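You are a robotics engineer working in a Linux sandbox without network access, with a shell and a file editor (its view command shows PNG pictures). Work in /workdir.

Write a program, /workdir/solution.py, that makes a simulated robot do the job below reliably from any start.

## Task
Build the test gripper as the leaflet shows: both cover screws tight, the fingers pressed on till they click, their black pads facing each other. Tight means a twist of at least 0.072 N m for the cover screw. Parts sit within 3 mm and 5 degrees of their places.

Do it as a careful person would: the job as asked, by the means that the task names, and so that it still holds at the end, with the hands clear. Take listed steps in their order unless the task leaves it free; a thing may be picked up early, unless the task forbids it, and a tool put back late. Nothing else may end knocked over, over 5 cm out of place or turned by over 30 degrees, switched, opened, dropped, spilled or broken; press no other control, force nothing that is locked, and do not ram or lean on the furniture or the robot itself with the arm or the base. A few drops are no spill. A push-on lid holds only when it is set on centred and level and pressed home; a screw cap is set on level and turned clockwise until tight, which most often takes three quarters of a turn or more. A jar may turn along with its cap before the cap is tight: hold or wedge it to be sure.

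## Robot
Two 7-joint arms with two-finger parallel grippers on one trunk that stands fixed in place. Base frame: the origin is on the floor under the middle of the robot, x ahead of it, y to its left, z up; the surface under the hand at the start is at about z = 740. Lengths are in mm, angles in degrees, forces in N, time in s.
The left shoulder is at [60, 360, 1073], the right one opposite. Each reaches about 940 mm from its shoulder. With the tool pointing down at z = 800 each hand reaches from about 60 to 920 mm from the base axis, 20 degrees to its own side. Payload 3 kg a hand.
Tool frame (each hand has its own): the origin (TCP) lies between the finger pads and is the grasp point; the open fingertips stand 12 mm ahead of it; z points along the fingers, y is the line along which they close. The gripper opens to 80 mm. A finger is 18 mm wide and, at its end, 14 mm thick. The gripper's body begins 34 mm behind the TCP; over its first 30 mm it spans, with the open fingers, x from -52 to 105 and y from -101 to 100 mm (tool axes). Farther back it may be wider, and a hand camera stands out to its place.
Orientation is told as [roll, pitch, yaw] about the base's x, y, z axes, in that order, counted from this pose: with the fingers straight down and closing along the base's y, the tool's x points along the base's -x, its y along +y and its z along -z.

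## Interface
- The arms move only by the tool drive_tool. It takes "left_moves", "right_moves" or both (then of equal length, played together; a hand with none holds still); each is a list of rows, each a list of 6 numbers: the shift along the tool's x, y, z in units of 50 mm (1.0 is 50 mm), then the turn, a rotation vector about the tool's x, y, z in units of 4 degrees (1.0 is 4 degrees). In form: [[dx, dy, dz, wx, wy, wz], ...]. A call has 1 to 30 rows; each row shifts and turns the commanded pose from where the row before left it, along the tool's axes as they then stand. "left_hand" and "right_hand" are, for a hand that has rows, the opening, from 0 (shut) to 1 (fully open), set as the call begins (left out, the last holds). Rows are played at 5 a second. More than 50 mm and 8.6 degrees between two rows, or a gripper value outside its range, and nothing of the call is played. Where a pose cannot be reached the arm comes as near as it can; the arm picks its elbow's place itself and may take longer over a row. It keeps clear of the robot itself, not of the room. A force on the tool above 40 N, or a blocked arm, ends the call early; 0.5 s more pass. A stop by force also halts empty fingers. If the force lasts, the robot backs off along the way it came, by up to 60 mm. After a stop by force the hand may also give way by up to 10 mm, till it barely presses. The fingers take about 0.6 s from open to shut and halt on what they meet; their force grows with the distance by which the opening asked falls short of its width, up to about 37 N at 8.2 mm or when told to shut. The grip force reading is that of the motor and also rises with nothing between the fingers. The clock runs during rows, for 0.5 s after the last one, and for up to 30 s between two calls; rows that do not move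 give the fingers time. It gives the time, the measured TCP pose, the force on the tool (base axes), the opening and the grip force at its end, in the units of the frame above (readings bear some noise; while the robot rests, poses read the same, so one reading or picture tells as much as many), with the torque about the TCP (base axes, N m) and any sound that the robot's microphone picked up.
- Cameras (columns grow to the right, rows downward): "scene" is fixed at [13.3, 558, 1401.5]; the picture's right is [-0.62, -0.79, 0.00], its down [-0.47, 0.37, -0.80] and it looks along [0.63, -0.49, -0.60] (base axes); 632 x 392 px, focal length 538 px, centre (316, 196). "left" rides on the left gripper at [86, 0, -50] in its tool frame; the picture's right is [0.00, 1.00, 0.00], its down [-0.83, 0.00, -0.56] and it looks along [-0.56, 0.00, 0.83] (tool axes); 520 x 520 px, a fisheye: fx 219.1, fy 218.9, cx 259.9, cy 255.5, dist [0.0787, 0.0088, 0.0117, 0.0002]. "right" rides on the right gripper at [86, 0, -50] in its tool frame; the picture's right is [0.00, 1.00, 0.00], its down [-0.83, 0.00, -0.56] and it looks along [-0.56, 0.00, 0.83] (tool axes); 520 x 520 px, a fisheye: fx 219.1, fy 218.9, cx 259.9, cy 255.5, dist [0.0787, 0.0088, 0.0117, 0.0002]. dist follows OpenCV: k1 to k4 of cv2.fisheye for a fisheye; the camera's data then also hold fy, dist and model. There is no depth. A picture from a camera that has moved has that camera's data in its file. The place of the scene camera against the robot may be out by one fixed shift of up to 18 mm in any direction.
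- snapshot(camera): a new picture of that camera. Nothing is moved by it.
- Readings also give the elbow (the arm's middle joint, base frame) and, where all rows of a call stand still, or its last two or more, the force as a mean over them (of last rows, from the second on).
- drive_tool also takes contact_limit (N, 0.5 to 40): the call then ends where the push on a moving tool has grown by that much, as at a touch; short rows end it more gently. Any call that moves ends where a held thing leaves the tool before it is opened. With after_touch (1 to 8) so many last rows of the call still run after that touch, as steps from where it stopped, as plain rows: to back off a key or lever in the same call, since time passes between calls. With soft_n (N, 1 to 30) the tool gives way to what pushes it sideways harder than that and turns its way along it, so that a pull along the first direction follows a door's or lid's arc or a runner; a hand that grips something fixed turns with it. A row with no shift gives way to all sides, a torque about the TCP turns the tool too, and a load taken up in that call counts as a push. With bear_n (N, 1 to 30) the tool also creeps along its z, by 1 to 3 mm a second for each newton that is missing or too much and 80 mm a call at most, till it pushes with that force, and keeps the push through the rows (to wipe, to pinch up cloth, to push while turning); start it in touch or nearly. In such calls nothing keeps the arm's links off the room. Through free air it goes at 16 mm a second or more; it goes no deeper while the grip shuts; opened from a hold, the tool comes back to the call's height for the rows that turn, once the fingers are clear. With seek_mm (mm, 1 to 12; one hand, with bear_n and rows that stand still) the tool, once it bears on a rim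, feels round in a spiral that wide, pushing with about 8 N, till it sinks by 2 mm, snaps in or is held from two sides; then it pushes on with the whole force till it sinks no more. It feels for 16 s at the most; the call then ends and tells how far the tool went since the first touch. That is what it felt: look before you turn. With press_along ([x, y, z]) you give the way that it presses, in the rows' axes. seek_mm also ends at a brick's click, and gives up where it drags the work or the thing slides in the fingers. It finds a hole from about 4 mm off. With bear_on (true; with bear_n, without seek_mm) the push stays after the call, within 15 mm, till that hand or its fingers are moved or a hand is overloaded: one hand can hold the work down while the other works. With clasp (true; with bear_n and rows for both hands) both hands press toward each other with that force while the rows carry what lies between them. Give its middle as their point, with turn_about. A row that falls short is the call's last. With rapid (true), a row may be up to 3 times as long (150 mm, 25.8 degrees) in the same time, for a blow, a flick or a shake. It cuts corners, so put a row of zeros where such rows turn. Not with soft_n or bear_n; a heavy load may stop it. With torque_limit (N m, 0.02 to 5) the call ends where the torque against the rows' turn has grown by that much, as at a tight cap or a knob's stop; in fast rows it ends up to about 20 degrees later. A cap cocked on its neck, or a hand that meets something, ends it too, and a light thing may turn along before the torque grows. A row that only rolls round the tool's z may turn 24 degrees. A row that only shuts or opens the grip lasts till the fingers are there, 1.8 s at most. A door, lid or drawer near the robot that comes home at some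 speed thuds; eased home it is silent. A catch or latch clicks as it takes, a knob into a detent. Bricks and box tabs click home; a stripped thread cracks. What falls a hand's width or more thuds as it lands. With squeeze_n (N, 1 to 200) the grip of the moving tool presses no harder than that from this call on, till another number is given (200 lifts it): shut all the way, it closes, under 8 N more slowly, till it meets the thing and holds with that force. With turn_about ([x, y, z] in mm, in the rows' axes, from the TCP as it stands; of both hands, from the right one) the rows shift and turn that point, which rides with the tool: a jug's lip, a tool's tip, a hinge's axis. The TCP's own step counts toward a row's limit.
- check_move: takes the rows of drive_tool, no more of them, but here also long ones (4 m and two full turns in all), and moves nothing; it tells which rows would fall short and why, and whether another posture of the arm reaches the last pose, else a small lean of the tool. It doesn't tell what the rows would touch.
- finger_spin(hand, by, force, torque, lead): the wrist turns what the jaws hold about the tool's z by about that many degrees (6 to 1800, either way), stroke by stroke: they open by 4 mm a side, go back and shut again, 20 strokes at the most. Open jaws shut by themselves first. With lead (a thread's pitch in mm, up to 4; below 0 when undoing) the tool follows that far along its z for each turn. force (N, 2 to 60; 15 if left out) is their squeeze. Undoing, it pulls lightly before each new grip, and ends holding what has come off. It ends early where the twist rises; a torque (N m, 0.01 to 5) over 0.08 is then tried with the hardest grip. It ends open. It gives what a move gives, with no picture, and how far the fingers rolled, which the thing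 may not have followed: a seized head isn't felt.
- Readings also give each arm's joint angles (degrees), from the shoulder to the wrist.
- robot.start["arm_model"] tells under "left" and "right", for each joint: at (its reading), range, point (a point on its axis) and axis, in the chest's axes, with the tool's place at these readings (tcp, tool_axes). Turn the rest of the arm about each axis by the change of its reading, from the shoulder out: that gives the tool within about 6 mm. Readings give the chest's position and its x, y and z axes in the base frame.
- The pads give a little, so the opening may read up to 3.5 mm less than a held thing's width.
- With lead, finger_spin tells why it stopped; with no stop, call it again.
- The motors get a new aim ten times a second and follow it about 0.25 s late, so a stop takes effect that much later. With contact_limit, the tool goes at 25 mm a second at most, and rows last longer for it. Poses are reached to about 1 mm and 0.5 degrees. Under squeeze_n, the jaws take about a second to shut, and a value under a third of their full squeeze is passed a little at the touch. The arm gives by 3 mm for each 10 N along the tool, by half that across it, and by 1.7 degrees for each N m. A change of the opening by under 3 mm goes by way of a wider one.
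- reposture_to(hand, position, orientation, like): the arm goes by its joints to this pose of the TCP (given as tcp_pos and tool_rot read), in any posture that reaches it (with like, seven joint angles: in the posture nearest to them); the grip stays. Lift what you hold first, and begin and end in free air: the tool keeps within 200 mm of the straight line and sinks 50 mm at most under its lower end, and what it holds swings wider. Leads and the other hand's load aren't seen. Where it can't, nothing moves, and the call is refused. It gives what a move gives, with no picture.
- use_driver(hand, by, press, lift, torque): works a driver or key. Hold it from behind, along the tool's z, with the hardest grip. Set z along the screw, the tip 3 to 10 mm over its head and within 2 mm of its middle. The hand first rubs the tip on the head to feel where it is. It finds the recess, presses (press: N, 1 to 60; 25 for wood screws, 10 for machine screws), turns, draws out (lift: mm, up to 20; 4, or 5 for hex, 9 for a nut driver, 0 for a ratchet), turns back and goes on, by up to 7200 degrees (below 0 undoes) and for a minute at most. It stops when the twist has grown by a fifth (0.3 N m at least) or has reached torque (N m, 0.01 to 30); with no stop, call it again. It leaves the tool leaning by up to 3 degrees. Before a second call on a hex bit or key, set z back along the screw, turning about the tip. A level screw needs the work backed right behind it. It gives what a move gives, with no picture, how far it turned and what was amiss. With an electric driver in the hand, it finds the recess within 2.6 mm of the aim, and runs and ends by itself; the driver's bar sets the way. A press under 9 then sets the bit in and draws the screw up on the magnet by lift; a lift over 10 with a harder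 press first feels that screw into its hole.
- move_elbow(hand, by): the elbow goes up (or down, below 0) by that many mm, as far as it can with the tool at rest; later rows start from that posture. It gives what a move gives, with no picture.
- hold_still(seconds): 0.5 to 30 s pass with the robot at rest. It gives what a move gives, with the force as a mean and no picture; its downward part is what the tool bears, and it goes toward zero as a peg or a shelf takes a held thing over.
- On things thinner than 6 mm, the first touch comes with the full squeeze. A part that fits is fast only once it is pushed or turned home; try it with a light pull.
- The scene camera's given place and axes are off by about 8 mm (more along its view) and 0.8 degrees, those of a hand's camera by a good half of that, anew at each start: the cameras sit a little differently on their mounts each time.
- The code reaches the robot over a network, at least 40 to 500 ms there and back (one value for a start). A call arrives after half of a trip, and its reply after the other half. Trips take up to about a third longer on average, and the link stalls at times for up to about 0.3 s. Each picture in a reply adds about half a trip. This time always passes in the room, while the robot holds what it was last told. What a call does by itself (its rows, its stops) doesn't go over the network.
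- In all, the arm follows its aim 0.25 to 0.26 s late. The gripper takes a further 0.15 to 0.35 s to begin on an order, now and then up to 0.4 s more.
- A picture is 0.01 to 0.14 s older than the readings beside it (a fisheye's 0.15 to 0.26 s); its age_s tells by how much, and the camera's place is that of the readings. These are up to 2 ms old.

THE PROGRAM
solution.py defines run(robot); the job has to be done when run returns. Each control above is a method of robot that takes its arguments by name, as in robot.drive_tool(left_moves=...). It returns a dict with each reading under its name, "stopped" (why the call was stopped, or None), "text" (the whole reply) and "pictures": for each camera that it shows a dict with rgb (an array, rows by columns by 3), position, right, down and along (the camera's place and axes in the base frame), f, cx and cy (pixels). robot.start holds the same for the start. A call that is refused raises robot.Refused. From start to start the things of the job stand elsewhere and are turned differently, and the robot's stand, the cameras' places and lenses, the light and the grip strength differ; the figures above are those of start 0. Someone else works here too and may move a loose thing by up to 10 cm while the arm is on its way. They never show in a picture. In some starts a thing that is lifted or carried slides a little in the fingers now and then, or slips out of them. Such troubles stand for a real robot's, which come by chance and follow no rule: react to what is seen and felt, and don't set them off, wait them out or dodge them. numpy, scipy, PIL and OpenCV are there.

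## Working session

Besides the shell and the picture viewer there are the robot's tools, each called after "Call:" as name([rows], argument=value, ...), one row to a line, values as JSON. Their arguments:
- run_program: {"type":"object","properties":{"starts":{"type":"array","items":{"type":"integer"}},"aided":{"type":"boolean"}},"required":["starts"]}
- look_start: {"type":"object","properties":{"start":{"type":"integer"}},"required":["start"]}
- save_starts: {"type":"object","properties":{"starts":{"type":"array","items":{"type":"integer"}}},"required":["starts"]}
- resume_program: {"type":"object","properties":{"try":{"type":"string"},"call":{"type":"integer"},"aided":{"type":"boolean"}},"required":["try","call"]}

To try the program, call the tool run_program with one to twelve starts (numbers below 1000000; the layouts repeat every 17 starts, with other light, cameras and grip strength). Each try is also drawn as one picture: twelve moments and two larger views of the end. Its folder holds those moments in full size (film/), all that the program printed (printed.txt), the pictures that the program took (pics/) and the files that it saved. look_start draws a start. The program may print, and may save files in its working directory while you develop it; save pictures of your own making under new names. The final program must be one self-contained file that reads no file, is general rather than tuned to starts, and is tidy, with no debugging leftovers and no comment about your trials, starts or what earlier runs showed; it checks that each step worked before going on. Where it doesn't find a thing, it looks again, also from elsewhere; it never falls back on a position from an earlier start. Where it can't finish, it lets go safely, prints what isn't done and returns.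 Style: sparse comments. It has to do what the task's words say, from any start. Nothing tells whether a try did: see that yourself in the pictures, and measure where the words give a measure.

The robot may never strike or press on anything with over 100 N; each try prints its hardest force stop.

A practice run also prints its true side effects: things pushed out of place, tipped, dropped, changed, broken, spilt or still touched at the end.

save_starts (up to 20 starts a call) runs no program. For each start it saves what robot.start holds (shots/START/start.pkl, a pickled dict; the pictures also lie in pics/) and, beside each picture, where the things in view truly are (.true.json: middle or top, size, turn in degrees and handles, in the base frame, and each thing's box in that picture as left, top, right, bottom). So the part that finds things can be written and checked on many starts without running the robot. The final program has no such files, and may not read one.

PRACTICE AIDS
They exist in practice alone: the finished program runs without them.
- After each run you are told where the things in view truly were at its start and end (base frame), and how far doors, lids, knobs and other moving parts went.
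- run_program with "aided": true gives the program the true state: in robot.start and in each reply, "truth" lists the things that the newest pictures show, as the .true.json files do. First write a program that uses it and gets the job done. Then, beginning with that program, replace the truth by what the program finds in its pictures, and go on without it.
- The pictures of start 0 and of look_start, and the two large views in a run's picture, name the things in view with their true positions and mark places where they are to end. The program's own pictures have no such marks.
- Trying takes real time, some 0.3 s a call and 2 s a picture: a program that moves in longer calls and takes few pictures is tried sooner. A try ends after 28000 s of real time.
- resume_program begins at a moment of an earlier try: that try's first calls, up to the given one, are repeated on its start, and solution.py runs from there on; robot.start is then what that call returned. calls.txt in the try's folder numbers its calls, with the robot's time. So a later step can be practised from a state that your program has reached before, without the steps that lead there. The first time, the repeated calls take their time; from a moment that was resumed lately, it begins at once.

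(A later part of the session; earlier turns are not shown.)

```bash
cd /workdir; cat src/h_hands.py
```

```text
# ---------------------------------------------------------------- finding, picking up and setting down

FLAT, IN_HAND = (4, 4, 0.05, 0.05, 0.05, 4), (1, 0.1, 2.5, 1, 4, 1)

# The tilts from which a part that is let go comes to stand, and their prices.
TIPS = {'finger': [(9, 4)], 'pinion': [(32, 4)], 'rack': [(12, 4), (40, 9)]}

# Where on and round the work a part may come to lie, in the body's frame.
NOOKS = [(x, y, 0) for y in (0, -50, 50) for x in (0, -52, 52)] + [(-92, 0, 0), (92, 0, 0)]


class Handler(Crew):
    def __init__(self, robot):
        super().__init__(robot)
        self.astray, self.maybes, self.driver_home, self.stations = [], {}, None, {}

    @property
    def scenery(self):
        return self.bench.scenery + [arm.held for arm in self.arms.values() if arm.held]

    def take_stock(self):
        views = self.survey(*SURVEYS[0])
        self.bench.tune(views)
        self.bench.discover(views)

    def find(self, name):
        """The loose part of the kind that lies nearest to the work, measured from close by."""
        bench = self.bench
        centre = bench.built[0].middle if bench.built else bench.board.middle
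        surveys, searched = SURVEYS[1:] + SURVEYS[:1], not bench.built
        for _ in range(20):
            maybes = [p for p in self.maybes if p.kind == name]
            if self.astray:
                self.look_round(*self.astray.pop())
                searched = True
            elif bench.loose(name):
                part = min(bench.loose(name), key=lambda p: np.linalg.norm(p.middle - centre))
                if self.examine(part):
                    return part
            elif not searched and name in bench.lost:
                self.search_work(name)
                searched = True
            elif maybes and len(surveys) < len(SURVEYS):
                bench.parts.append(max(maybes, key=self.maybes.get))
                del self.maybes[bench.parts[-1]]
            elif surveys:
                self.follow_up(name, self.survey(*surveys.pop(0)))
                bench.lost |= set() if bench.loose(name) else {name}
        bench.ruled_out, bench.missed = [], []
        raise Missing(f'the {name} cannot be found')

    def examine(self, part, wary=False):
        """Measures the part from close by, or strikes it off; if wary, it also sets a doubtful one aside."""
        bench, kind = self.bench, KINDS[part.kind]
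        count, distance = (3, 120.0) if part.kind == 'screw' else (2, 160.0 + 0.4 * kind.shape.radius)
        views = self.watch(self.nearer(part.middle), part, count + (part.kind in bench.lost), distance)
        rating, seen = bench.locate(views, part.kind, carry(part.T, kind.mark), 10, part)
        rating -= 0.1 * bench.misses(part)
        if rating > kind.sure:
            part.T = seen.T
            rating -= 0.12 * bench.on_print(part) + 0.06 * (part.kind == 'screw')
            if rating > kind.sure or not wary:
                return True
            self.maybes[part] = rating
        bench.parts.remove(part)
        bench.ruled_out.append(part)
        bench.discover(views)
        return False

    def follow_up(self, name, views, hints=()):
        """Adds the missing parts that the pictures show; one that has got away only after a close look."""
        bench = self.bench
        bench.discover(views, thorough=True)
        for lead in bench.leads(views, name, True, hints)[:4] if name in bench.lost and bench.missing(name) else ():
            if bench.missing(name) and bench.has_room(lead, bench.loose(name)):
                bench.parts.append(lead)
                self.examine(lead, wary=True)

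    def look_round(self, name, spot):
        """Looks for a part that has got away, and at what it may have hit."""
        bench = self.bench
        spot = bench.above(spot)
        bench.ruled_out, self.maybes = [], {}
        bench.lost.add(name)
        views = self.watch(self.nearer(spot), Thing(name, PINION, pose(spot)), 3, 210.0)
        bench.parts = [p for p in bench.parts if p in bench.built or np.linalg.norm(p.middle - spot) > 110
                       or match(views, p, bench.scenery) > 0.7 * KINDS[p.kind].sure]
        if bench.built and bench.off_parts(pose(spot), [Thing(name, PINION, pose())], bench.built) < 35:
            self.track(views, FAINT)
        self.follow_up(name, views, [spot])
        if bench.built and bench.missing(name):
            self.search_work(name)

    def view_work(self, count):
        body = self.bench.built[0]
        return self.watch(self.nearer(body.middle), Thing('work', COVER, shifted(body.T, 10 * Z)), count, 190.0)

    def search_work(self, name):
        views = self.view_work(6)
        self.track(views, FAINT)
        self.follow_up(name, views, [self.bench.above(spot) for spot in carry(self.bench.built[0].T, NOOKS)])

    def track(self, views, least=0.45):
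        """Follows the work as it shifts on the board."""
        built = self.bench.built
        anchor = next((p for p in built if p.kind == 'cover'), built[0])
        seen = Thing(anchor.kind, anchor.shape, anchor.T)
        trials = [(anchor.T @ pose(R=turn(Z, yaw)), grid(15, 15, 1.5).reshape(-1, 3)) for yaw in range(-12, 13, 2)]
        if follow(views, seen, FLAT, [p for p in self.scenery if p is not anchor], trials) < least:
            raise Mislaid('the work is not where it was')
        self.bench.move_work(seen.T @ inverse(anchor.T) @ built[0].T)

    def find_work(self):
        bench, built, parts = self.bench, self.bench.built, self.bench.parts
        body = built[0]
        views = self.watch(self.nearer(body.middle), body, 3, 270.0)
        bench.built, bench.parts = [], [p for p in parts if p not in built]
        rating, seen = bench.locate(views, 'body', body.middle, 120)
        bench.built, bench.parts = built, parts
        if rating > FAINT:
            bench.move_work(min(twins('body', seen.T), key=lambda T: apart(T, body.T)[1]))

    def pick(self, part, plan):
        arm, grip = self.take_turn(plan.arm.name), plan.grip
        self.travel(arm, part.T @ grip.T @ pose((0, 0, -32)), plan.opening)
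        views, seen = self.look(arm.name), Thing(part.kind, part.shape, part.T)
        others = [p for p in self.scenery if p is not part]
        refine(views, [seen], SPANS, (3, 3, 0.05, 0.2, 0.2, 3), others)
        shift = apart(seen.T @ grip.T, part.T @ grip.T)[0]
        if shift > 3 or match(views, seen, others) < 0.5 * KINDS[part.kind].sure:
            raise Trouble(f'the {part.kind} is not where it was')
        T = part.T @ grip.T
        self.reach(arm, part, T, 3)
        arm.move(T, step=1.5)
        arm.settle(T, within=0.4, tries=2)
        if part.kind == 'screwdriver' and self.driver_home is None:
            self.driver_home = part.T
        self.grasp(arm, part.kind, part.T, grip)
        self.bench.parts.remove(part)
        arm.shift(20 * Z, step=5.0)
        return arm

    def reach(self, arm, part, T, short=0.0):
        """Takes the open hand the last stretch to T, or so far short of it."""
        if not arm.move(T @ pose((0, 0, -short)), step=4.5, contact_limit=8):
            self.bench.balked.append(T)
            raise Trouble(f'something is in the way of taking the {part.kind}')
        arm.settle(T @ pose((0, 0, -short)))

    def grasp(self, arm, name, T, grip):
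        """Shuts the hand, which stands at the grip, on the part at T."""
        off = (inverse(arm.pose) @ T @ grip.T)[:3, 3]
        arm.wait(3, gap=0)
        if not max(grip.width - (10 if name == 'screwdriver' else 4), EMPTY) < arm.gap < grip.width + 2.5:
            self.bench.balked.append(T @ grip.T)
            self.bench.missed += [Thing(name, KINDS[name].shape, T)] * (arm.gap < EMPTY)
            raise Trouble(f'the fingers stop at {arm.gap:.0f} mm, which does not suit the {name}')
        arm.held = Thing(name, KINDS[name].shape, pose(off * (1, 0, 1)) @ inverse(grip.T), arm.name)
        arm.taken_from = T

    def check_driver(self, arm, views):
        """Sees how the screwdriver sits in the fingers now."""
        arm.check_grip()
        others, down = [p for p in self.scenery if p is not arm.held], -arm.pose[2, :3]
        fits = []
        for slide, pitch in itertools.product((0, 6, 13), (0, -4, 4, -9, 9)):
            seen = Thing('screwdriver', DRIVER, pose(slide * down, turn(Y, pitch)) @ arm.held.T, arm.name)
            refine(views, [seen], SPANS[1:], IN_HAND, others)
            fits.append((match(views, seen, others) - 0.03 * bool(slide or pitch), seen.T))
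        arm.held.T = max(fits, key=lambda fit: fit[0])[1]

    def station(self, arm, name, grip):
        """Where the arm can hold a part upright by a grip from the side, for the other hand to take it from above."""
        key = (arm.name, name, grip.T.tobytes(), tuple(self.bench.built[0].middle // 20))
        if key not in self.stations:
            self.stations[key] = self.best_station(arm, name, grip)
        return self.stations[key]

    def best_station(self, arm, name, grip):
        bench, side = self.bench, np.sign(arm.model.shoulder[1])
        spots = carry(bench.board.T, grid(200, 120, 40).reshape(-1, 3) + (235 - grip.T[2, 3]) * Z)
        poses = [pose(spot, turn(Z, 90 * side - heading(-grip.T[:3, 2]))) for spot in spots]
        over_work = np.maximum(150 - np.linalg.norm((spots - bench.built[0].middle)[:, :2], axis=1), 0)
        prices = bench.brink(spots) + (over_work / 50) ** 2 + np.maximum(-side * spots[:, 1], 0) / 100
        hands = [(arm, grip.T), (self.other(arm), TOP_GRIPS[name][0].T)]
        for (hand, T), back in itertools.product(hands, (0, -75)):
            prices += hand.strain([station @ T @ pose((0, 0, back)) for station in poses])
        clear = (poses[k] for k in np.argsort(prices)
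                 if all(bench.off_leaflet(poses[k] @ T, hand_parts(None, 80)) > 30 for _, T in hands))
        return next(clear, poses[np.argmin(prices)])

    def turn_up(self, part, bench=None):
        """A plan for picking up a part that lies flat, so that it can be handed over; None if there is none."""
        plans = [choose(bench or self.bench, [arm], part, [(0.0, self.station(arm, part.kind, grip))], 95, [grip])
                 for arm in self.arms.values() for grip in SIDE_GRIPS.get(part.kind, ())
                 if (arm.name == 'right' or part.kind != 'screwdriver') and leaning((part.T @ grip.T)[2, 2]) < 55]
        return min(filter(None, plans), key=lambda plan: plan.price, default=None)

    def hand_over(self, giver, station, grips):
        name, taker = giver.held.kind, self.other(giver)
        giving = [Thing(p.kind, p.shape, giver.bringing(station) @ p.T) for p in hand_parts(None, giver.gap)]
        grip = min(grips, key=lambda g: taker.strain([station @ g.T])[0]
                   - self.bench.off_parts(station @ g.T, hand_parts(None, g.width + 18), giving, 10))
        self.park(taker)
        self.travel(giver, giver.bringing(station))
        giver.check_grip()
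        self.travel(taker, station @ grip.T @ pose((0, 0, -75)), 80)
        for _ in range(2 * (name == 'screwdriver')):
            giver.settle(giver.bringing(station))
            self.check_driver(giver, self.look(*HANDS))
        T = giver.load
        if name == 'screwdriver':
            T = pose(T[:3, 3], swing(Z, T[:3, 2]) @ station[:3, :3])
        if not taker.move(T @ grip.T, step=8.0, degrees=2.0, gap=grip.width + 18, contact_limit=8):
            self.withdraw(taker, grip.width + 18, 75.0)
            raise Trouble(f'the hands met on the way to the {name}')
        taker.settle(T @ grip.T)
        self.grasp(taker, name, T, grip)
        giver.held, taker.taken_from = None, None
        self.withdraw(giver, giver.gap + 24, 75.0)
        self.park(giver)
        return taker

    def pass_driver(self, giver):
        """The right hand holds the screwdriver from the side, the left one from behind."""
        station = self.station(self.arms['right'], 'screwdriver', SIDE_GRIPS['screwdriver'][0])
        return self.hand_over(giver, station, (TOP_GRIPS if giver.name == 'right' else SIDE_GRIPS)['screwdriver'])

    def let_go(self, arm, T):
        arm.check_grip()
        part = Thing(arm.held.kind, arm.held.shape, T)
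        self.bench.parts.append(part)
        arm.held = None
        self.withdraw(arm, min(arm.gap + 10, 80))
        return part

    def withdraw(self, arm, gap, distance=35.0):
        arm.wait(2, gap=gap)
        arm.move(arm.aim @ pose((0, 0, -distance)), step=10.0)

    def set_down(self, arm, goal):
        self.travel(arm, arm.bringing(shifted(goal, 25 * Z)))
        if arm.move(arm.bringing(shifted(goal, 5 * Z)), step=5.0, contact_limit=9):
            arm.move(arm.bringing(shifted(goal, -0.7 * Z)), step=1.5, contact_limit=6)
        return self.let_go(arm, goal)

    def bring(self, part, goals):
        """Carries the part to one of the goals; gives None if it cannot be taken."""
        if plan := choose(self.bench, self.arms.values(), part, goals, 85):
            return self.set_down(self.pick(part, plan), plan.goal)
        return None

    def slide(self, part, goal):
        """Draws a part of the work, or the whole of it by its body, to the goal."""
        plan = choose(self.bench, self.arms.values(), part, [(0.0, part.T)], 50 if part.kind == 'body' else 15)
        if plan is None:
            raise Trouble(f'there is no way to take hold of the {part.kind}')
        arm, T = self.take_turn(plan.arm.name), part.T @ plan.grip.T
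        self.travel(arm, T @ pose((0, 0, -35)), plan.opening)
        self.reach(arm, part, T)
        arm.wait(3, gap=0)
        if part.kind == 'body':
            arm.shift(5 * Z, step=2.5)
            arm.move(shifted(goal @ plan.grip.T, 5 * Z), step=5.0, contact_limit=12)
            arm.shift((T[2, 3] - arm.aim[2, 3]) * Z, step=2.5)
            self.bench.move_work(arm.pose @ inverse(plan.grip.T))
        else:
            arm.move(goal @ plan.grip.T, step=1.0, contact_limit=6)
            arm.settle(goal @ plan.grip.T, tries=2)
            part.T = goal
        self.withdraw(arm, plan.opening)

    def free_spots(self, part, attitudes):
        shape, spots = part.shape, functools.partial(clearings, self.bench, self.arms.values(), part)
        turned = [(extra, turn(Z, yaw) @ R) for extra, R in attitudes for yaw in range(45, 360, 45)]
        round_spots = spots(ring(shape.radius + 10, 0, n=8), 5) if shape.radius < 60 else []
        return [(price + extra, standing(shape, spot, R)) for extra, R in turned
                for price, spot in round_spots or spots((shape.corners - shape.middle) @ R.T)]

    def rearrange(self, part):
        """Sets the part on a free spot: so that it comes to stand, or else so that it can be turned up."""
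        attitudes = [(price, turn(axis, s * tip)) for tip, price in TIPS.get(part.kind, ()) for axis in (X, Y) for s in (-1, 1)]
        attitudes += [(0.0, np.eye(3))] * bool(attitudes)
        if part.kind == 'pinion':
            attitudes += [(price, R @ turn(Y, 180)) for price, R in attitudes]
        if part.kind == 'rack' and part.T[2, 2] < -0.7:
            attitudes += [(16.0, swing(unit(np.array(rest)), -Z)) for rest in KINDS['rack'].rests[1:-1]]
        bench = self.bench.without([part])
        as_it_lies = [(price + (10 if self.turn_up(Thing(part.kind, part.shape, T), bench) else 35), T)
                      for price, T in self.free_spots(part, [(0.0, part.T[:3, :3])])]
        if not self.bring(part, self.free_spots(part, attitudes) + as_it_lies):
            self.make_room(part)

    def make_room(self, part):
        """Moves away what hems the part in."""
        bench, arms = self.bench, self.arms.values()
        room, plans = {}, {}
        for group in [bench.built] + [[p] for p in bench.parts if p is not part and p not in bench.built]:
            gap = bench.off_parts(pose(), [part], group, 200)
            near = group and gap < 40 + 2 * (group[0].middle[2] - bench.level)
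            if near or group and group is bench.built:
                plans[group[0]] = plan = choose(bench.without(group), arms, part, [(0.0, part.T)], 55)
                if near or plan:
                    room[group[0]] = gap + 300 * (plan is None)
        for other in sorted(room, key=room.get):
            if other in bench.built:
                if (goal := way_off(bench, arms, part, plans[other])) is not None:
                    return self.slide(other, goal)
            elif self.examine(other) and self.bring(other, self.free_spots(other, [(0.0, other.T[:3, :3])])):
                return None
        bench.balked.clear()
        raise Trouble(f'there is no way to take hold of the {part.kind}')

    def put_back(self, arm):
        if arm.held.kind == 'screwdriver' and arm.name == 'left':
            arm = self.pass_driver(arm)
        goal = self.driver_home if arm.held.kind == 'screwdriver' else arm.taken_from
        if goal is None:
            goal = destination(self.bench, arm, self.free_spots(arm.held, [(0.0, np.eye(3))]))
        if goal is None:
            raise Trouble(f'there is no room to set the {arm.held.kind} down')
        self.set_down(arm, goal)
        return arm

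    def recover(self):
        """Empties the hands and parks them."""
        for arm in sorted(self.arms.values(), key=lambda a: bool(a.held)):
            arm.aim = arm.pose
            if not arm.held:
                self.withdraw(arm, min(arm.gap + 10, 80), 20.0)
            elif arm.gap < EMPTY:
                self.astray.append((arm.held.kind, carry(arm.load, arm.held.shape.middle)))
                arm.held = None
            else:
                self.park(self.put_back(arm))
            self.park(arm)
```

```bash
cd /workdir; cat src/i_build.py; cat src/f_crew.py
```

```text
# ---------------------------------------------------------------- the job

# The heights above its place at which a part is lined up on the way in, and how far short of it it counts as in.
STAGES = {'pinion': (15,), 'rack': (15,), 'cover': (26, 8), 'screw': (12,), 'finger': (19,)}
NEARLY_IN = {'pinion': 6, 'rack': 8, 'cover': 2.5, 'screw': 2.1, 'finger': 11}

# The driver's tip, over the body's top: where it is offered to a screw, and where it is in a screw that is home.
OFFERED, SUNK = 19.5, 8.2
TIGHT, PATIENCE = 0.2, 5400.0


class Builder(Handler):
    def __init__(self, robot):
        super().__init__(robot)
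        self.tight, self.doubtful = [], []

    @property
    def body(self):
        return self.bench.built[0]

    def fitted(self, name):
        return [p for p in self.bench.built if p.kind == name]

    def insist(self, step, *arguments):
        tries = 10
        while True:
            try:
                return step(*arguments)
            except FAULTS as trouble:
                tries -= 5 if isinstance(trouble, Missing) else 1
                if tries <= 0 or self.state['clock'] > PATIENCE:
                    raise
                print(f'{trouble}; trying again')
                self.clear_up(isinstance(trouble, Mislaid))

    def clear_up(self, mislaid=False):
        for _ in range(3):
            try:
                self.recover()
                if mislaid:
                    self.find_work()
                return
            except FAULTS as trouble:
                print(trouble)

    def workplaces(self, body):
        return [(price + abs(yaw) / 45, T) for yaw in (0, 30, -30, 60, -60, 90)
                for price, spot in clearings(self.bench, self.arms.values(), body, BODY.corners @ turn(Z, yaw).T)
                for T in twins('body', standing(BODY, spot, turn(Z, yaw)))]

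    def set_up(self):
        """Stands the body where both hands have room, and sets both cameras by it."""
        bench, body = self.bench, self.find('body')
        if not (moved := self.bring(body, self.workplaces(body))):
            self.make_room(body)
            raise Trouble('the body was hemmed in')
        body = moved
        views = []
        for name in sorted(HANDS, key=lambda n: apart(self.arms[n].aim, body.T)[0]):
            views += self.watch(self.take_turn(name), body, 4, 160.0)
        refine(views, [body], SPANS, LOOSE, bench.scenery)
        if match(views, body, bench.scenery) < 0.45 or angle(body.T[:3, 2], Z) > 2:
            raise Trouble('the body does not stand as it should')
        bench.tune(views)
        bench.board.T[2, 3] = body.T[2, 3] - BODY_HEIGHT
        bench.built.append(body)
        bench.move_work(body.T)

    def open_places(self, name):
        """The places for the kind that are still empty; a finger's follows its rack."""
        back = inverse(self.body.T)
        places = PLACES[name]
        if name == 'finger':
            places = [back @ rack.T @ pose((0, 0, POCKET + 7)) for rack in self.fitted('rack')]
        return [T for T in places if all(apart(back @ p.T, T)[0] > 15 for p in self.fitted(name))]

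    def misfit(self, part, place):
        """How far the part is from the place, in the place's axes, and by what angle."""
        off = min((inverse(self.body.T @ place) @ T for T in twins(part.kind, part.T)), key=lambda T: apart(T, pose())[1])
        return off[:3, 3], angle(off[:3, 2], Z) if KINDS[part.kind].spins > 2 else apart(off, pose())[1]

    def seated(self, part):
        for place in self.open_places(part.kind):
            off, arc = self.misfit(part, place)
            if part.kind == 'screw':
                off[2] = max(off[2] - 0.5, 0)
            limits = (12 if part.kind in SLIDING else 1.5, 1.5, 1.5)
            if (np.abs(off) < limits).all() and arc < (7 if part.kind == 'screw' else 4):
                return True
        return False

    def mount(self, name):
        for _ in range(6):
            part = self.find(name)
            if self.seated(part):
                return self.accept(part)
            if name == 'finger':
                self.centre()
            goals = [(0.0, T) for place in self.open_places(name) for T in twins(name, self.body.T @ place)]
            if plan := choose(self.bench, self.arms.values(), part, goals, 32, [g for g in grips_of(name) if g.price < ROUGH]):
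                arm, goal = self.pick(part, plan), plan.goal
                break
            if plan := self.turn_up(part):
                arm = self.hand_over(self.pick(part, plan), plan.goal, TOP_GRIPS[name])
                if (goal := destination(self.bench, arm, goals)) is not None:
                    break
                self.put_back(arm)
            else:
                self.rearrange(part)
        else:
            raise Trouble(f'the {name} cannot be brought to its place')
        place = inverse(self.body.T) @ goal
        self.insert(arm, place)
        self.bench.move_work(shifted(self.body.T, (arm.load - self.body.T @ place)[:3, 3]))
        self.confirm(arm, self.let_go(arm, self.body.T @ place), place)

    def insert(self, arm, place):
        name, stages = arm.held.kind, STAGES[arm.held.kind]

        def tool(height):
            return arm.bringing(self.body.T @ shifted(place, height * Z))

        def short():
            arm.check_grip()
            return (inverse(self.body.T) @ arm.load)[2, 3] - place[2, 3]

        self.travel(arm, tool(stages[0] + (24 if name == 'finger' else 14)))
        for _ in range(3):
            self.track(self.look(arm.name))
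            snaps = self.snaps
            for height in stages:
                if not arm.move(tool(height), step=3.0, degrees=2.0, contact_limit=6):
                    break
                arm.settle(tool(height))
            else:
                arm.move(tool(-1.0), step=1.5, contact_limit=6)
            if short() > 2.1 and self.snaps == snaps:
                arm.feel(3, 8)
            if name == 'screw' and 2.1 < short() < 5:
                arm.feel(2, 8)
            if name == 'finger' and short() < NEARLY_IN[name]:
                self.press_home(arm, snaps)
            if self.snaps > snaps if name == 'finger' else short() < NEARLY_IN[name]:
                return
            arm.shift(max(stages[0] + 6 - short(), 10) * Z, step=3.0)
        raise Trouble(f'the {name} does not go in')

    def press_home(self, arm, snaps):
        for force in (8, 14, 22):
            if self.snaps == snaps:
                arm.shift(-(2 + force / 3) * Z, step=0.8, contact_limit=force)

    def confirm(self, arm, part, place):
        views = self.watch(arm, part, 2, 150.0 + 0.4 * part.shape.radius)
        self.track(views, FAINT)
        part.T = self.body.T @ place
        rating = follow(views, part, (3, 3, 3, 4, 4, 4), self.scenery, self.bench.in_place(part.kind, part.middle))
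        if rating < 0.42 or not self.seated(part):
            self.bench.parts.remove(part)
            self.astray.append((part.kind, part.middle))
            raise Trouble(f'the {part.kind} does not sit in its place')
        self.accept(part)

    def accept(self, part):
        place = min(PLACES[part.kind], key=lambda T: apart(self.body.T @ T, part.T)[0] + apart(self.body.T @ T, part.T)[1] / 99)
        slide = self.misfit(part, place)[0] * (part.kind in SLIDING, 0, 0)
        part.T = self.body.T @ place @ pose(slide)
        self.bench.built.append(part)

    def centre(self):
        """Slides the racks, by their posts or by the fingers on them, to their places."""
        fingers = self.fitted('finger')
        parts = fingers + [rack for rack in self.fitted('rack') if all(apart(rack.T, p.T)[1] > 90 for p in fingers)]
        places = {p: min(PLACES[p.kind], key=lambda T: apart(self.body.T @ T, p.T)[1]) for p in parts}
        for _ in range(4):
            views = self.view_work(3)
            self.track(views)
            for part, place in places.items():
                trials = [(self.body.T @ place, np.arange(-18, 19, 1.5)[:, None] * part.T[:3, 0])]
                follow(views, part, (4, 4, 0.3, 0.3, 0.3, 0.3), self.scenery, trials)
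                part.T = self.body.T @ place @ pose(self.misfit(part, place)[0] * X)
            astray = [part for part, place in places.items() if apart(part.T, self.body.T @ place)[0] > 1.3]
            if not astray:
                return
            for part in astray:
                self.slide(part, self.body.T @ places[part])
        raise Trouble('a rack does not stay in its place')

    def tighten(self):
        while self.doubtful:
            self.bench.built.remove(self.doubtful.pop())
        while self.open_places('screw'):
            self.mount('screw')
        if slack := [screw for screw in self.fitted('screw') if screw not in self.tight]:
            arm = self.take_driver()
            for screw in slack:
                self.drive(screw)
                self.tight.append(screw)
            self.put_back(arm)

    def take_driver(self):
        for _ in range(4):
            driver = self.find('screwdriver')
            if plan := self.turn_up(driver):
                return self.pass_driver(self.pick(driver, plan))
            if self.driver_is_home(driver) or not self.bring(driver, [(0.0, self.driver_home)]):
                self.make_room(driver)
        raise Trouble('there is no way to take hold of the screwdriver')

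    def size_up(self, screw):
        """Holds the driver over the screw, and sees how it sits in the fingers and where the work stands."""
        left, right = self.arms['left'], self.arms['right']
        posts = [self.watching('right', self.body.T[:3, 3] + 50 * Z, distance, yaw, elevation)
                 for distance in (380, 420) for yaw in (85, 70, 100) for elevation in (25, 35)]
        self.travel(right, next(self.free(right, posts), posts[0]), 80)
        self.travel(left, self.offering(screw, 20))
        views = self.look(*HANDS)
        self.check_driver(left, views)
        self.track(views)

    def offering(self, screw, above=0.0):
        tip = (*screw.T[:2, 3], self.body.T[2, 3] + OFFERED + above)
        return pose(tip - DOWN @ self.arms['left'].held.T[:3, 3], DOWN)

    def drive(self, screw):
        """Turns the screw till it has twice refused to go on, with its head down on the cover."""
        left, misses, refusals = self.arms['left'], 0, 0
        self.size_up(screw)
        for _ in range(14):
            crept = left.held.T[:3, 3] - TOP_GRIPS['screwdriver'][0].T[:3, 3]
            if misses % 3 == 2 or abs(crept[2]) > 7 or np.linalg.norm(crept) > 22:
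                self.pass_driver(self.pass_driver(left))
                self.size_up(screw)
                misses += misses % 3 == 2
            left.move(self.offering(screw), step=4.0, contact_limit=6)
            left.settle(self.offering(screw))
            reply = self.call('use_driver', hand='left', by=3000, press=8, lift=4, torque=TIGHT)
            left.aim = stop = left.pose
            left.shift(20 * Z, step=5.0)
            self.size_up(screw)
            if 'twist has grown' in reply['text'] and (stop @ left.held.T)[2, 3] < self.body.T[2, 3] + SUNK + 2:
                if refusals and reply['turned'] < 45:
                    return
                refusals += 1
            elif reply['turned'] < 90:
                misses += 1
            if misses > 4:
                break
        self.doubtful.append(screw)
        raise Trouble('a screw does not get tight')

    def driver_is_home(self, driver):
        home = driver.T if self.driver_home is None else self.driver_home
        return apart(driver.T, home)[0] < 25 and angle(driver.T[:3, 2], home[:3, 2]) < 12

    def put_driver_back(self):
        for _ in range(4):
            driver = self.find('screwdriver')
            if self.driver_is_home(driver):
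                return
            if not self.bring(driver, [(0.0, self.driver_home)]):
                self.make_room(driver)
        raise Trouble('the screwdriver does not stay in its place')

    def steps(self):
        return [('look the kit over', self.take_stock), ('stand the body ready', self.set_up),
                ('put the pinion in', self.mount, 'pinion'),
                ('put the first rack in', self.mount, 'rack'), ('line it up', self.centre),
                ('put the second rack in', self.mount, 'rack'), ('line it up', self.centre),
                ('put the cover on', self.mount, 'cover'),
                ('put the first screw in', self.mount, 'screw'), ('put the second screw in', self.mount, 'screw'),
                ('tighten the screws', self.tighten),
                ('press the first finger on', self.mount, 'finger'), ('press the second finger on', self.mount, 'finger'),
                ('put the screwdriver back', self.put_driver_back), ('line the fingers up', self.centre)]


def run(robot):
    builder = Builder(robot)
    steps = builder.steps()
    try:
        while steps:
            builder.insist(*steps[0][1:])
            steps.pop(0)
        print('The gripper is built.')
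    except FAULTS as trouble:
        print(f'Gave up: {trouble}. Not done: {", ".join(step[0] for step in steps)}.')
    builder.clear_up()


# ---------------------------------------------------------------- getting about and looking

# Each survey: where along and across the board the cameras aim, their heading, elevations and height.
SURVEYS = [((270, 90), (-70, 130), 0, (64, 56), 200), ((290, 170, 55), (-170, 210), 0, (80, 70), 165),
           ((290, 170, 55), (-90, 130), 70, (58, 66), 150), ((460, 330, 200, 65), (-170, 0, 200), -60, (70, 60), 160)]


class Crew(Rig):
    """The two arms at the bench: one works while the other stands aside."""

    def __init__(self, robot):
        super().__init__(robot)
        self.bench = Bench([self.view(name, picture) for name, picture in robot.start['pictures'].items()])

    def pieces(self, arm):
        return hand_parts(arm.name, 80) + ([arm.held] if arm.held else [])

    def raised(self, arm, T, extra=0.0):
        """T, or as far above it as brings the hand and its load over everything on the bench."""
        tops = [self.bench.level + 66] + [carry(p.T, p.shape.corners)[:, 2].max() for p in self.bench.parts]
        lowest = min(carry(T @ p.T, p.shape.corners)[:, 2].min() for p in self.pieces(arm))
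        return shifted(T, Z * max(0, max(tops) + (30 if arm.held else 14) + extra - lowest))

    def route(self, arm, B):
        """A way to B: the rise, and the rest."""
        bench, pieces, step = self.bench, self.pieces(arm), 30.0 if arm.held else 48.0
        for extra in (0, 40, 80, 130, 190):
            A1, B1 = self.raised(arm, arm.aim, extra), self.raised(arm, B, extra)
            stops = [A1] + [self.raised(arm, T) for T in arm.sweep(A1, B1, step)]
            allowed = min(15, bench.off_leaflet(A1, pieces) - 1, bench.off_leaflet(B1, pieces) - 1)
            if all(bench.off_leaflet(T, pieces) > allowed for T in stops):
                rise = line(arm.aim, A1, step, 8.4) if A1[2, 3] > arm.aim[2, 3] + 1 else []
                across = [T for P, Q in zip(stops, stops[1:]) for T in line(P, Q, 48.0, 8.4)]
                return rise, across + [B1] + line(B1, B, 25.0, 8.4)
        raise Trouble('there is no free way past the leaflet')

    def travel(self, arm, T, gap=None):
        rise, rest = self.route(arm, T)
        legs = [[]]
        for stop in rest:
            if len(legs[-1]) > 1 and angle(legs[-1][0][:3, 2], stop[:3, 2]) > 32:
                legs.append([])
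            legs[-1].append(stop)
        going = arm.play(rise)
        for leg in legs:
            if going:
                arm.raise_elbow()
                going = arm.play(leg, gap)
        if not going:
            raise Trouble(f'the {arm.name} arm did not get there: {self.state["stopped"] or "out of reach"}')

    def park(self, arm):
        """Takes the arm aside, and unwinds its joints if they have wound up."""
        home = pose((520, 580 * np.sign(arm.model.shoulder[1]), self.bench.level + 290), DOWN)
        if apart(arm.aim, home)[0] > 20:
            self.travel(arm, home, None if arm.held else 80)
        angles = np.degrees(arm.model.solve([arm.pose])[0][0])
        if not arm.held and np.abs(arm.read('joint angles') - angles).max() > 75:
            self.call('reposture_to', hand=arm.name, position=arm.read('tcp_pos').tolist(),
                      orientation=arm.read('tool_rot').tolist(), like=angles.tolist())
            arm.aim = arm.pose

    def other(self, arm):
        return next(other for other in self.arms.values() if other is not arm)

    def take_turn(self, name):
        self.park(self.other(self.arms[name]))
        return self.arms[name]

    def nearer(self, point):
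        """The arm that stands best for the point, with the other one out of its way."""
        return self.take_turn(min(HANDS, key=lambda n: np.linalg.norm(point - self.arms[n].model.shoulder)
                                  + 0.1 * np.linalg.norm(point - self.arms[n].aim[:3, 3])))

    def free(self, arm, poses, margin=15.0):
        """Those of the poses, in their order, at which the open hand can stand."""
        bench, pieces = self.bench, self.pieces(arm)
        for T, spare in zip(poses, arm.model.solve(poses)[1]):
            if spare > 6 and min(bench.off_leaflet(T, pieces), bench.off_ground(T, pieces),
                                 bench.off_parts(T, pieces, bench.parts)) > margin:
                yield T

    def watch(self, arm, thing, count=2, distance=175.0):
        """Pictures of the thing from several sides."""
        target, mount = thing.middle, self.cameras[arm.name].mount
        poses = [self.watching(arm.name, target, distance + back, yaw, elevation)
                 for yaw in range(-180, 180, 30) for elevation, back in ((56, 0), (42, 30), (70, 0), (56, 70), (30, 100))]
        eyes = np.array([(T @ mount)[:3, 3] for T in poses])
        merit = np.array([2 * self.bench.in_sight(eye, thing) - angle(T[:3, 2], -Z) / 150
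                          - np.linalg.norm(eye - target) / 250 for T, eye in zip(poses, eyes)])
        views, fresh = [], np.full(len(poses), 1.0)
        for _ in range(count):
            turning = np.array([abs(arm.model.wrist(T) - arm.model.wrist(arm.aim)) for T in poses])
            order = np.argsort(turning / 500 - merit - fresh)
            T = next(self.free(arm, [poses[k] for k in order]), None)
            if T is None:
                raise Trouble(f'the {arm.name} camera cannot get near the {thing.kind}')
            self.travel(arm, T, 80)
            views += self.look(arm.name)
            fresh = np.minimum(fresh, [angle(eye - target, views[-1].pose[:3, 3] - target) / 70 for eye in eyes])
        return views

    def survey(self, alongs, acrosses, yaw, elevations, height):
        """Pictures of the whole board and the table round it."""
        views = []
        for name in sorted(HANDS, key=lambda n: abs(self.arms[n].aim[1, 3])):
            arm = self.take_turn(name)
            side = -np.sign(arm.model.shoulder[1])
            for row, across in enumerate(acrosses):
                for along in alongs[::(-1) ** row]:
                    spot = carry(self.bench.board.T, (side * along, across, 0))
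                    toward = unit((arm.model.shoulder - spot) * (1, 1, 0))
                    poses = [self.watching(name, spot + toward * back, height / np.sin(np.radians(e)), side * yaw, e)
                             for back in range(0, 260, 20) for e in elevations]
                    for T in itertools.islice(self.free(arm, poses, 25), 1):
                        self.travel(arm, T, 80)
                        views += self.look(name)
        return views
```

```bash
cd /workdir; cat src/e_bench.py; cat runs/039_start138/printed.txt | head -60; cat dev/trail.py; nproc
```

```text
# ---------------------------------------------------------------- what stands on the table

CLEAR, FAINT = 0.55, 0.3
RESTING, LOOSE = (6, 6, 0.5, 0.3, 0.3, 10), (6, 6, 3, 6, 6, 10)


def fit_large(views, kind, shape, places, yaws):
    """The best fit of a large flat-standing thing near any of the places."""
    offsets = grid(60, 60, 12).reshape(-1, 3)
    trials = [(pose(p, turn(Z, yaw)), offsets) for p in places for yaw in yaws]
    things = [Thing(kind, shape, T) for _, T in hunt(views, shape, trials, 5, 100)[:4]]
    for thing in things:
        refine(views, [thing], [10, 7, 5, 3], (30, 30, 3, 0.02, 0.02, 6))
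    return max(things, key=lambda thing: match(views, thing))


def differ(kind, A, B):
    """Whether two poses of a part look different."""
    if np.linalg.norm(carry(A, kind.shape.middle) - carry(B, kind.shape.middle)) > 5:
        return True
    return min(apart(A @ pose(R=turn(Z, 360 * k / kind.spins)), B)[1] for k in range(kind.spins)) > 25


def any_side(name):
    """Directions all round a part, less those that its symmetry repeats."""
    if name in TURNED:
        pitches = {'screwdriver': range(51, 124, 4), 'pinion': range(0, 91, 13), 'screw': range(0, 181, 13)}
        return [turn(Y, pitch) @ -Z for pitch in pitches[name]]
    k = np.arange(200)
    z, a = (k + 0.5) / 100 - 1, k * np.pi * (3 - np.sqrt(5))
    sides = np.stack([np.sqrt(1 - z * z) * np.cos(a), np.sqrt(1 - z * z) * np.sin(a), z], 1)
    return sides[((sides[:, 0] > -0.1) | (KINDS[name].spins == 1)) & ((z < 0) | (name != 'cover'))]


class Relief:
    """The height of the ground round a spot with the parts on it, their edges drawn in a little."""
    STEP, INSET, SKY = 1.5, 1.2, 1e5

    def __init__(self, bench, parts, spot, half):
        cells = spot + grid(half, half, self.STEP)
        P = cells.reshape(-1, 3)
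        P[:, 2] = bench.ground(P, -self.INSET)
        for part in parts:
            back = inverse(part.T)
            share = part.shape.crossing(carry(back, P), carry(back, spot + self.SKY * Z), -self.INSET)
            P[:, 2] += share * self.SKY + self.INSET * (share > 0)
        self.corner, self.height = P[0, :2], cells[..., 2]

    def __call__(self, P):
        index = np.clip(np.rint((P[..., :2] - self.corner) / self.STEP).astype(int), 0, len(self.height) - 1)
        return self.height[index[..., 0], index[..., 1]]


class Bench:
    """The board, the leaflet and the parts found so far; built lists those that make up the work, the body first."""

    def __init__(self, views):
        from_hands = [v for v in views if v.camera.name in HANDS]
        for view in from_hands:
            aim_by_jaws(view)
        places = grid(130, 130, 130).reshape(-1, 3) + (600, -60, 750)
        self.board = fit_large(from_hands, 'board', BOARD, places, range(-108, -71, 3))
        places = carry(self.board.T, grid(130, 0, 130).reshape(-1, 3) + (0, 265, -BOARD_THICK))
        self.leaflet = fit_large(views, 'leaflet', LEAFLET, places, heading(self.board.T[:3, 0]) + np.arange(-16, 17, 4))
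        self.parts, self.built, self.lost = [], [], set()
        self.ruled_out, self.missed, self.balked = [], [], []

    @property
    def level(self):
        return self.board.T[2, 3]

    @property
    def scenery(self):
        return self.parts + [self.board]

    def loose(self, name):
        return [p for p in self.parts if p.kind == name and p not in self.built]

    def missing(self, name):
        return KINDS[name].count - sum(p.kind == name for p in self.parts)

    def without(self, parts):
        other = copy.copy(self)
        other.parts = [p for p in self.parts if p not in parts]
        return other

    def move_work(self, T):
        """Takes the work to stand, level, with its body at T."""
        body, *rest = self.built
        T = pose((*T[:2, 3], self.level + BODY_HEIGHT), turn(Z, heading(T[:3, 0])))
        for part in rest:
            part.T = T @ inverse(body.T) @ part.T
        body.T = T

    def ground(self, P, margin=0.0):
        """The height of the table, the board or its fittings under the points."""
        height = np.full(P.shape[:-1], self.level - BOARD_THICK)
        Q = carry(inverse(self.board.T), P)[..., :2]
        for solid in BOARD_BOXES:
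            height[((Q > solid[0, :2] - margin) & (Q < solid[-1, :2] + margin)).all(-1)] = solid[-1, 2] + self.level
        return height

    def above(self, spot):
        """The point just over the ground or the work at the spot."""
        return np.r_[spot[:2], Relief(self, self.built, spot, 3)(spot) + 5]

    def brink(self, P):
        """The price of working over the points, from where a dropped thing could roll off the table."""
        return (np.maximum((-120, 40) - carry(inverse(self.board.T), P)[..., :2], 0) ** 2).sum(-1) / 3600

    def off_leaflet(self, T, pieces):
        back = inverse(self.leaflet.T) @ T
        return min(LEAFLET_STAND.distance(carry(back @ p.T, p.shape.skin)).min() for p in pieces)

    def off_ground(self, T, pieces):
        points = [carry(T @ p.T, p.shape.skin) for p in pieces]
        return min((P[:, 2] - self.ground(P, 2.0)).min() for P in points)

    def off_parts(self, T, pieces, parts, enough=40.0):
        """The least distance from the pieces, which ride with a tool at T, to the parts."""
        least = enough
        for piece, part in itertools.product(pieces, parts):
            there = inverse(T @ piece.T) @ part.T
            if piece.shape.distance(carry(there, part.shape.middle)) < part.shape.radius + least:
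                least = min(least, piece.shape.distance(carry(there, part.shape.skin)).min())
        return least

    def has_room(self, thing, parts):
        return (self.off_parts(pose(), [thing], parts) > (-9 if thing.kind == 'screwdriver' else -2)
                and all(differ(KINDS[p.kind], p.T, thing.T) for p in parts if p.kind == thing.kind))

    def in_sight(self, eye, thing):
        """The share of the thing that no other part hides."""
        P = carry(thing.T, thinned(thing.shape.skin, 40))
        hidden = np.zeros(len(P), bool)
        for other in self.scenery:
            if other is not thing:
                back = inverse(other.T)
                hidden |= other.shape.hides(carry(back, P), carry(back, eye), other.fringe)
        return 1 - hidden.mean()

    def tune(self, views):
        """Fits the board, the known parts and the cameras to the pictures, and takes each camera's grey."""
        cameras = list({v.camera.name: v.camera for v in views}.values())
        things = [self.board] + [p for p in self.parts if p.shape.radius > 60]
        slack = [(10, 10, 3, 0.01, 0.01, 2)] + [(3, 3, 2, 2, 2, 3)] * (len(things) - 1)
        refine(views, things, [6, 4, 3, 2], slack, self.parts, cameras)
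        refine(views, [self.leaflet], [6, 4, 3], (10, 10, 3, 0.01, 0.01, 3))
        P = carry(self.board.T, grid(290, 140, 20).reshape(-1, 3))
        for camera in cameras:
            seen = [(v, v.project(P)) for v in views if v.camera is camera]
            camera.grey = np.median(np.vstack([sample(v.rgb, uv[v.inside(uv)]) for v, uv in seen]), 0) + 6.0

    def seeds(self, views, kind, known):
        """Spots that look like the kind from all sides and that nothing known accounts for, likeliest first."""
        step, size = 4.0, np.clip(kind.shape.radius / 3.5, 6, 25)
        cells = carry(self.board.T, grid(520, 300, step) + (80, 20, 0))
        P = cells.reshape(-1, 3)
        P[:, 2] = self.ground(P) + min(kind.shape.radius / 2.5, 25) + 5
        total, weight = np.zeros(len(P)), np.zeros(len(P))
        for view in views:
            eye, uv = view.pose[:3, 3], view.project(P)
            near = np.flatnonzero(view.inside(uv, 6) & (np.linalg.norm(P - eye, axis=1) < 480))
            beyond, shown = P[near] + 60 * unit(P[near] - eye), np.ones(len(near), bool)
            for other in view.hands + self.parts + known:
                back = inverse(other.place(view))
                shown &= ~other.shape.hides(carry(back, beyond), carry(back, eye), 1.0 if other.hand else 4.0)
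            near = near[shown]
            like = view.likeness(uv[near], kind.colour)
            if kind.colour == 'steel':
                like = like * sample(view.corners(), uv[near])
            closeness = (250 / np.linalg.norm(P[near] - eye, axis=1)) ** 2
            total[near] += closeness * np.sqrt(like)
            weight[near] += closeness
        agreed = ((total / (weight + 0.4)) ** 2).reshape(cells.shape[:2])
        heat = ndimage.gaussian_filter(agreed, size / step) - ndimage.gaussian_filter(agreed, 3 * size / step)
        peaks = np.flatnonzero((heat == ndimage.maximum_filter(heat, int(4 * size / step) + 2)) & (heat > 0.01))
        return P[peaks[np.argsort(-heat.flat[peaks])]]

    def tilts(self, kind, spot, reach):
        """Level, and near a step in the ground also tipped down that step."""
        around = ring(kind.shape.radius * 0.8 + reach / 2, 0)
        downhill = -(around * self.ground(spot + around)[:, None]).sum(0)
        drops = (0.5, 1.1) if np.linalg.norm(downhill) > 1 else ()
        slopes = [np.degrees(np.arctan(drop * BOARD_THICK / kind.shape.radius)) for drop in drops]
        return [None] + [turn(unit(np.cross(Z, downhill)), slope) for slope in slopes]

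    def trials(self, kind, spot, reach, relief, rests, tilt=None):
        """The ways in which a part could lie on those sides near the spot: level, or tilted and propped up."""
        shape = kind.shape
        offsets = grid(reach, reach, np.clip(min(shape.radius, 2 * reach) / 10, 1.2, 4)).reshape(-1, 3)
        tried = offsets[:1 if np.ptp(relief.height) == 0 else None]
        support = np.vstack([thinned(shape.corners, 32), thinned(shape.skin, 100)])
        for rest in rests:
            for yaw in np.arange(0, 360 / kind.spins if abs(rest[2]) == 1 else 360, np.clip(400 / shape.radius, 4, 15)):
                R = (np.eye(3) if tilt is None else tilt) @ turn(Z, yaw) @ swing(unit(np.array(rest)), -Z)
                T = pose(spot - R @ kind.mark, R)
                feet, middle = carry(T, support), carry(T, shape.middle)
                lifts = relief(feet + tried[:, None]) - feet[:, 2]
                lift = lifts.max(1)
                if tilt is None:
                    bearing = lifts > lift[:, None] - 1
                    overhang = np.linalg.norm(bearing @ (feet - middle)[:, :2], axis=1) / bearing.sum(1)
                    lift = np.where(overhang < 0.4 * shape.radius, lift, relief(middle + tried) - feet[:, 2].min())
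                yield T, offsets + lift[:, None] * Z

    def in_place(self, name, spot):
        """The ways in which a part could sit in one of its places near the spot, or a screw lean there."""
        places = [body.T @ T for body in self.built[:1] for T in PLACES.get(name, ())]
        leans = [np.eye(3)] + [turn(axis, 16) for axis in ring(1, 0, n=8) if name == 'screw']
        offsets = grid(12 if name in SLIDING else 1.5, 1.5, 1.5).reshape(-1, 1, 3) + np.arange(-4.5, 5, 1.5)[:, None] * Z
        return [(T @ pose(R=R), offsets.reshape(-1, 3) @ T[:3, :3].T) for T in places for R in leans
                if np.linalg.norm((carry(T, KINDS[name].mark) - spot)[:2]) < 30]

    def rate(self, views, thing, others):
        """How well the part's edges and its colour agree with the pictures; a screw must also glint and be in sight."""
        P = carry(thing.T, thing.shape.middle + 0.8 * (thinned(thing.shape.skin, 80) - thing.shape.middle))
        kind = KINDS[thing.kind]
        tint = np.mean([v.likeness(v.project(P), kind.colour).mean() for v in views]) / kind.tint
        rating = match(views, thing, others) * min(1.0, 0.4 + 0.6 * tint)
        if thing.kind == 'screw':
            glints = np.mean([sample(v.corners(), v.project(P)).mean() for v in views])
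            shown, whole = (sum(len(outline(v, thing, hiding)[0]) for v in views) for hiding in (others, ()))
            rating *= min(1.0, glints / 0.85) ** 2 * min(1.0, 2 * shown / (whole + 1))
        return rating

    def guesses(self, name, spot, reach, relief, known):
        """Groups of trials, likeliest first: each with its slack, its doubt, and the rating that makes it needless."""
        kind = KINDS[name]
        yield self.in_place(name, spot), LOOSE, 0.0, 1.0
        for unusual, rests in enumerate((kind.rests[:1], kind.rests[1:])):
            for tilt in self.tilts(kind, spot, reach):
                slack, doubt = (RESTING, 0.0) if tilt is None else (LOOSE, 0.04)
                yield self.trials(kind, spot, reach, relief, rests, tilt), slack, doubt + 0.02 * unusual, CLEAR if unusual else 1.0
        if name in self.lost:
            yield [(known.T, grid(4, 4, 2).reshape(-1, 3))] if known else [], LOOSE, 0.07, 1.0
            yield self.trials(kind, spot, reach, relief, any_side(name), np.eye(3)), LOOSE, 0.07, 1.35 * kind.sure

    def locate(self, views, name, spot, reach, known=None):
        """The part that best explains what the pictures show near the spot, and how well it does."""
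        kind = KINDS[name]
        parts = [p for p in self.parts if p is not known]
        others, relief = parts + [self.board], Relief(self, parts, spot, reach + 1.6 * kind.shape.radius)
        best = (0.0, None)
        for k, (trials, slack, doubt, enough) in enumerate(self.guesses(name, spot, reach, relief, known)):
            if best[0] > enough:
                continue
            tried, solid, tumbled = [], [p for p in parts if k or p.kind == name], doubt > 0.06
            for _, T in hunt(views, kind.shape, trials, 2):
                if len(tried) == (7 if name == 'screw' or tumbled else 3):
                    break
                if all(differ(kind, T, other) for other in tried):
                    tried.append(T)
                    thing = Thing(name, kind.shape, T)
                    for _ in range(3 if tumbled else 1):
                        refine(views, [thing], SPANS, slack, others)
                    if name in TURNED and abs(thing.T[2, 2]) < 0.99:
                        thing.T = thing.T @ pose(R=turn(Z, heading(thing.T[2])))
                    rating = self.rate(views, thing, others) - doubt
                    if rating > best[0] and self.has_room(thing, solid):
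                        best = (rating, thing)
        return best

    def on_print(self, thing):
        """Whether a steel part lies on the board's label, whose letters are easily taken for one."""
        return KINDS[thing.kind].colour == 'steel' and self.off_parts(pose(), [Thing('label', LABEL, self.board.T)], [thing]) < 3

    def misses(self, thing):
        """How often the fingers have found no such part there."""
        return sum(p.kind == thing.kind and np.linalg.norm(p.middle - thing.middle) < 15 for p in self.missed)

    def leads(self, views, name, thorough, hints=()):
        """What looks like the missing parts of the kind, likeliest first; hints are further spots to try."""
        kind, missing = KINDS[name], self.missing(name)
        known = [self.leaflet] + [Thing('board', shape, self.board.T) for shape in (FITTED, LABEL) if not thorough]
        ruled_out = [p for p in self.ruled_out if p.kind == name]
        spots = [(spot, kind.reach) for spot in self.seeds(views, kind, known)
                 if all(np.linalg.norm((p.middle - spot)[:2]) > 10 for p in ruled_out)]
        found = []
        for spot, reach in spots[:4 * missing] + [(spot, 32) for spot in hints]:
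            clear = [thing for rating, thing in found if rating > CLEAR - 0.1 * (name not in self.lost)]
            if len(clear) < missing and all(np.linalg.norm(carry(t.T, kind.mark) - spot) > reach for t in clear):
                rating, thing = self.locate(self.best_views(views, spot), name, spot, reach)
                if thing and all(differ(kind, p.T, thing.T) for p in ruled_out):
                    found.append((rating - 0.12 * self.on_print(thing) - 0.1 * self.misses(thing), thing))
        things = []
        for rating, thing in sorted(found, key=lambda item: -item[0]):
            if rating > min(FAINT, kind.sure) and self.has_room(thing, things):
                things.append(thing)
        return things

    def discover(self, views, thorough=False):
        """Adds the missing parts that the pictures show, other than of kinds that have got away."""
        for name in KINDS:
            if self.missing(name) and name not in self.lost:
                self.parts += self.leads(views, name, thorough)[:self.missing(name)]
            if name == 'screwdriver' and not self.built:
                self.tune(views)

    def best_views(self, views, spot):
        def handicap(view):
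            eye = view.pose[:3, 3]
            P = spot + ring(8, 4, n=6)
            hidden = ~view.inside(view.project(P), 12)
            for other in view.hands + self.scenery:
                back = inverse(other.place(view))
                hidden |= other.shape.hides(carry(back, P), carry(back, eye))
            return np.linalg.norm(eye - spot) + 400 * hidden.mean()
        return sorted(views, key=handicap)[:3]
the fingers stop at 0 mm, which does not suit the screw; trying again
the fingers stop at 0 mm, which does not suit the screw; trying again
the fingers stop at 8 mm, which does not suit the screw; trying again
the right arm did not get there: stopped in row 4 (right hand): the force on the tool passed its limit at 52 N (the readings are from after the stop); the commanded pose is now the measured one; trying again
the right arm did not get there: stopped in row 5 (right hand): the held thing left the tool; the commanded pose is now the measured one
the work is not where it was; trying again
the work is not where it was; trying again
the work is not where it was; trying again
the work is not where it was; trying again
the work is not where it was; trying again
Gave up: the work is not where it was. Not done: put the second screw in, tighten the screws, press the first finger on, press the second finger on, put the screwdriver back, line the fingers up.
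"""trail.py RUN a z [step]: tool poses at the pictures, and a sheet of them"""
from replay import *
rig,vs=start_views(1)
def trail(run,a,z):
    run='/workdir/runs/'+run; times={int(l.split()[0]):l.split()[1] for l in open(run+'/calls.txt')}; out=[]
    for c,f in snaps(run):
        if a<=c<=z:
            j=json.load(open(f[:-3]+'json')); name=f[:-4].split('_')[-1]
            R=Rotation.from_matrix(np.stack([j[k] for k in('right','down','along')],1)).as_matrix(); T=pose(j['position'],R)@inverse(rig.cameras[name].mount)
            out.append((c,times[c],name,T,f,np.array(j['position'])+R[:,2]*(j['position'][2]-760)/max(-R[2,2],.1)))
    return out
if __name__=='__main__':
    t=trail(sys.argv[1],int(sys.argv[2]),int(sys.argv[3])); ims=[]
    for c,s,n,T,f,aim in t:
        print(c,s,n[0],T[:3,3].round().astype(int),'lean %.0f'%leaning(T[2,2]),'aim',aim[:2].round().astype(int),end=' | ' if len(sys.argv)<5 else '\n')
        if len(sys.argv)>4 and (sys.argv[4]=='all' or str(c) in sys.argv[4].split(',')):
            m=cv2.resize((255*(cv2.imread(f)[:,:,::-1]/255.)**0.75).astype(np.uint8)[::-1,::-1],(400,400),interpolation=cv2.INTER_AREA); cv2.putText(m,str(c),(2,18),0,.6,(255,255,0),2); ims.append(m)
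    if ims: tile(ims,'/tmp/s.png',4)
2
```

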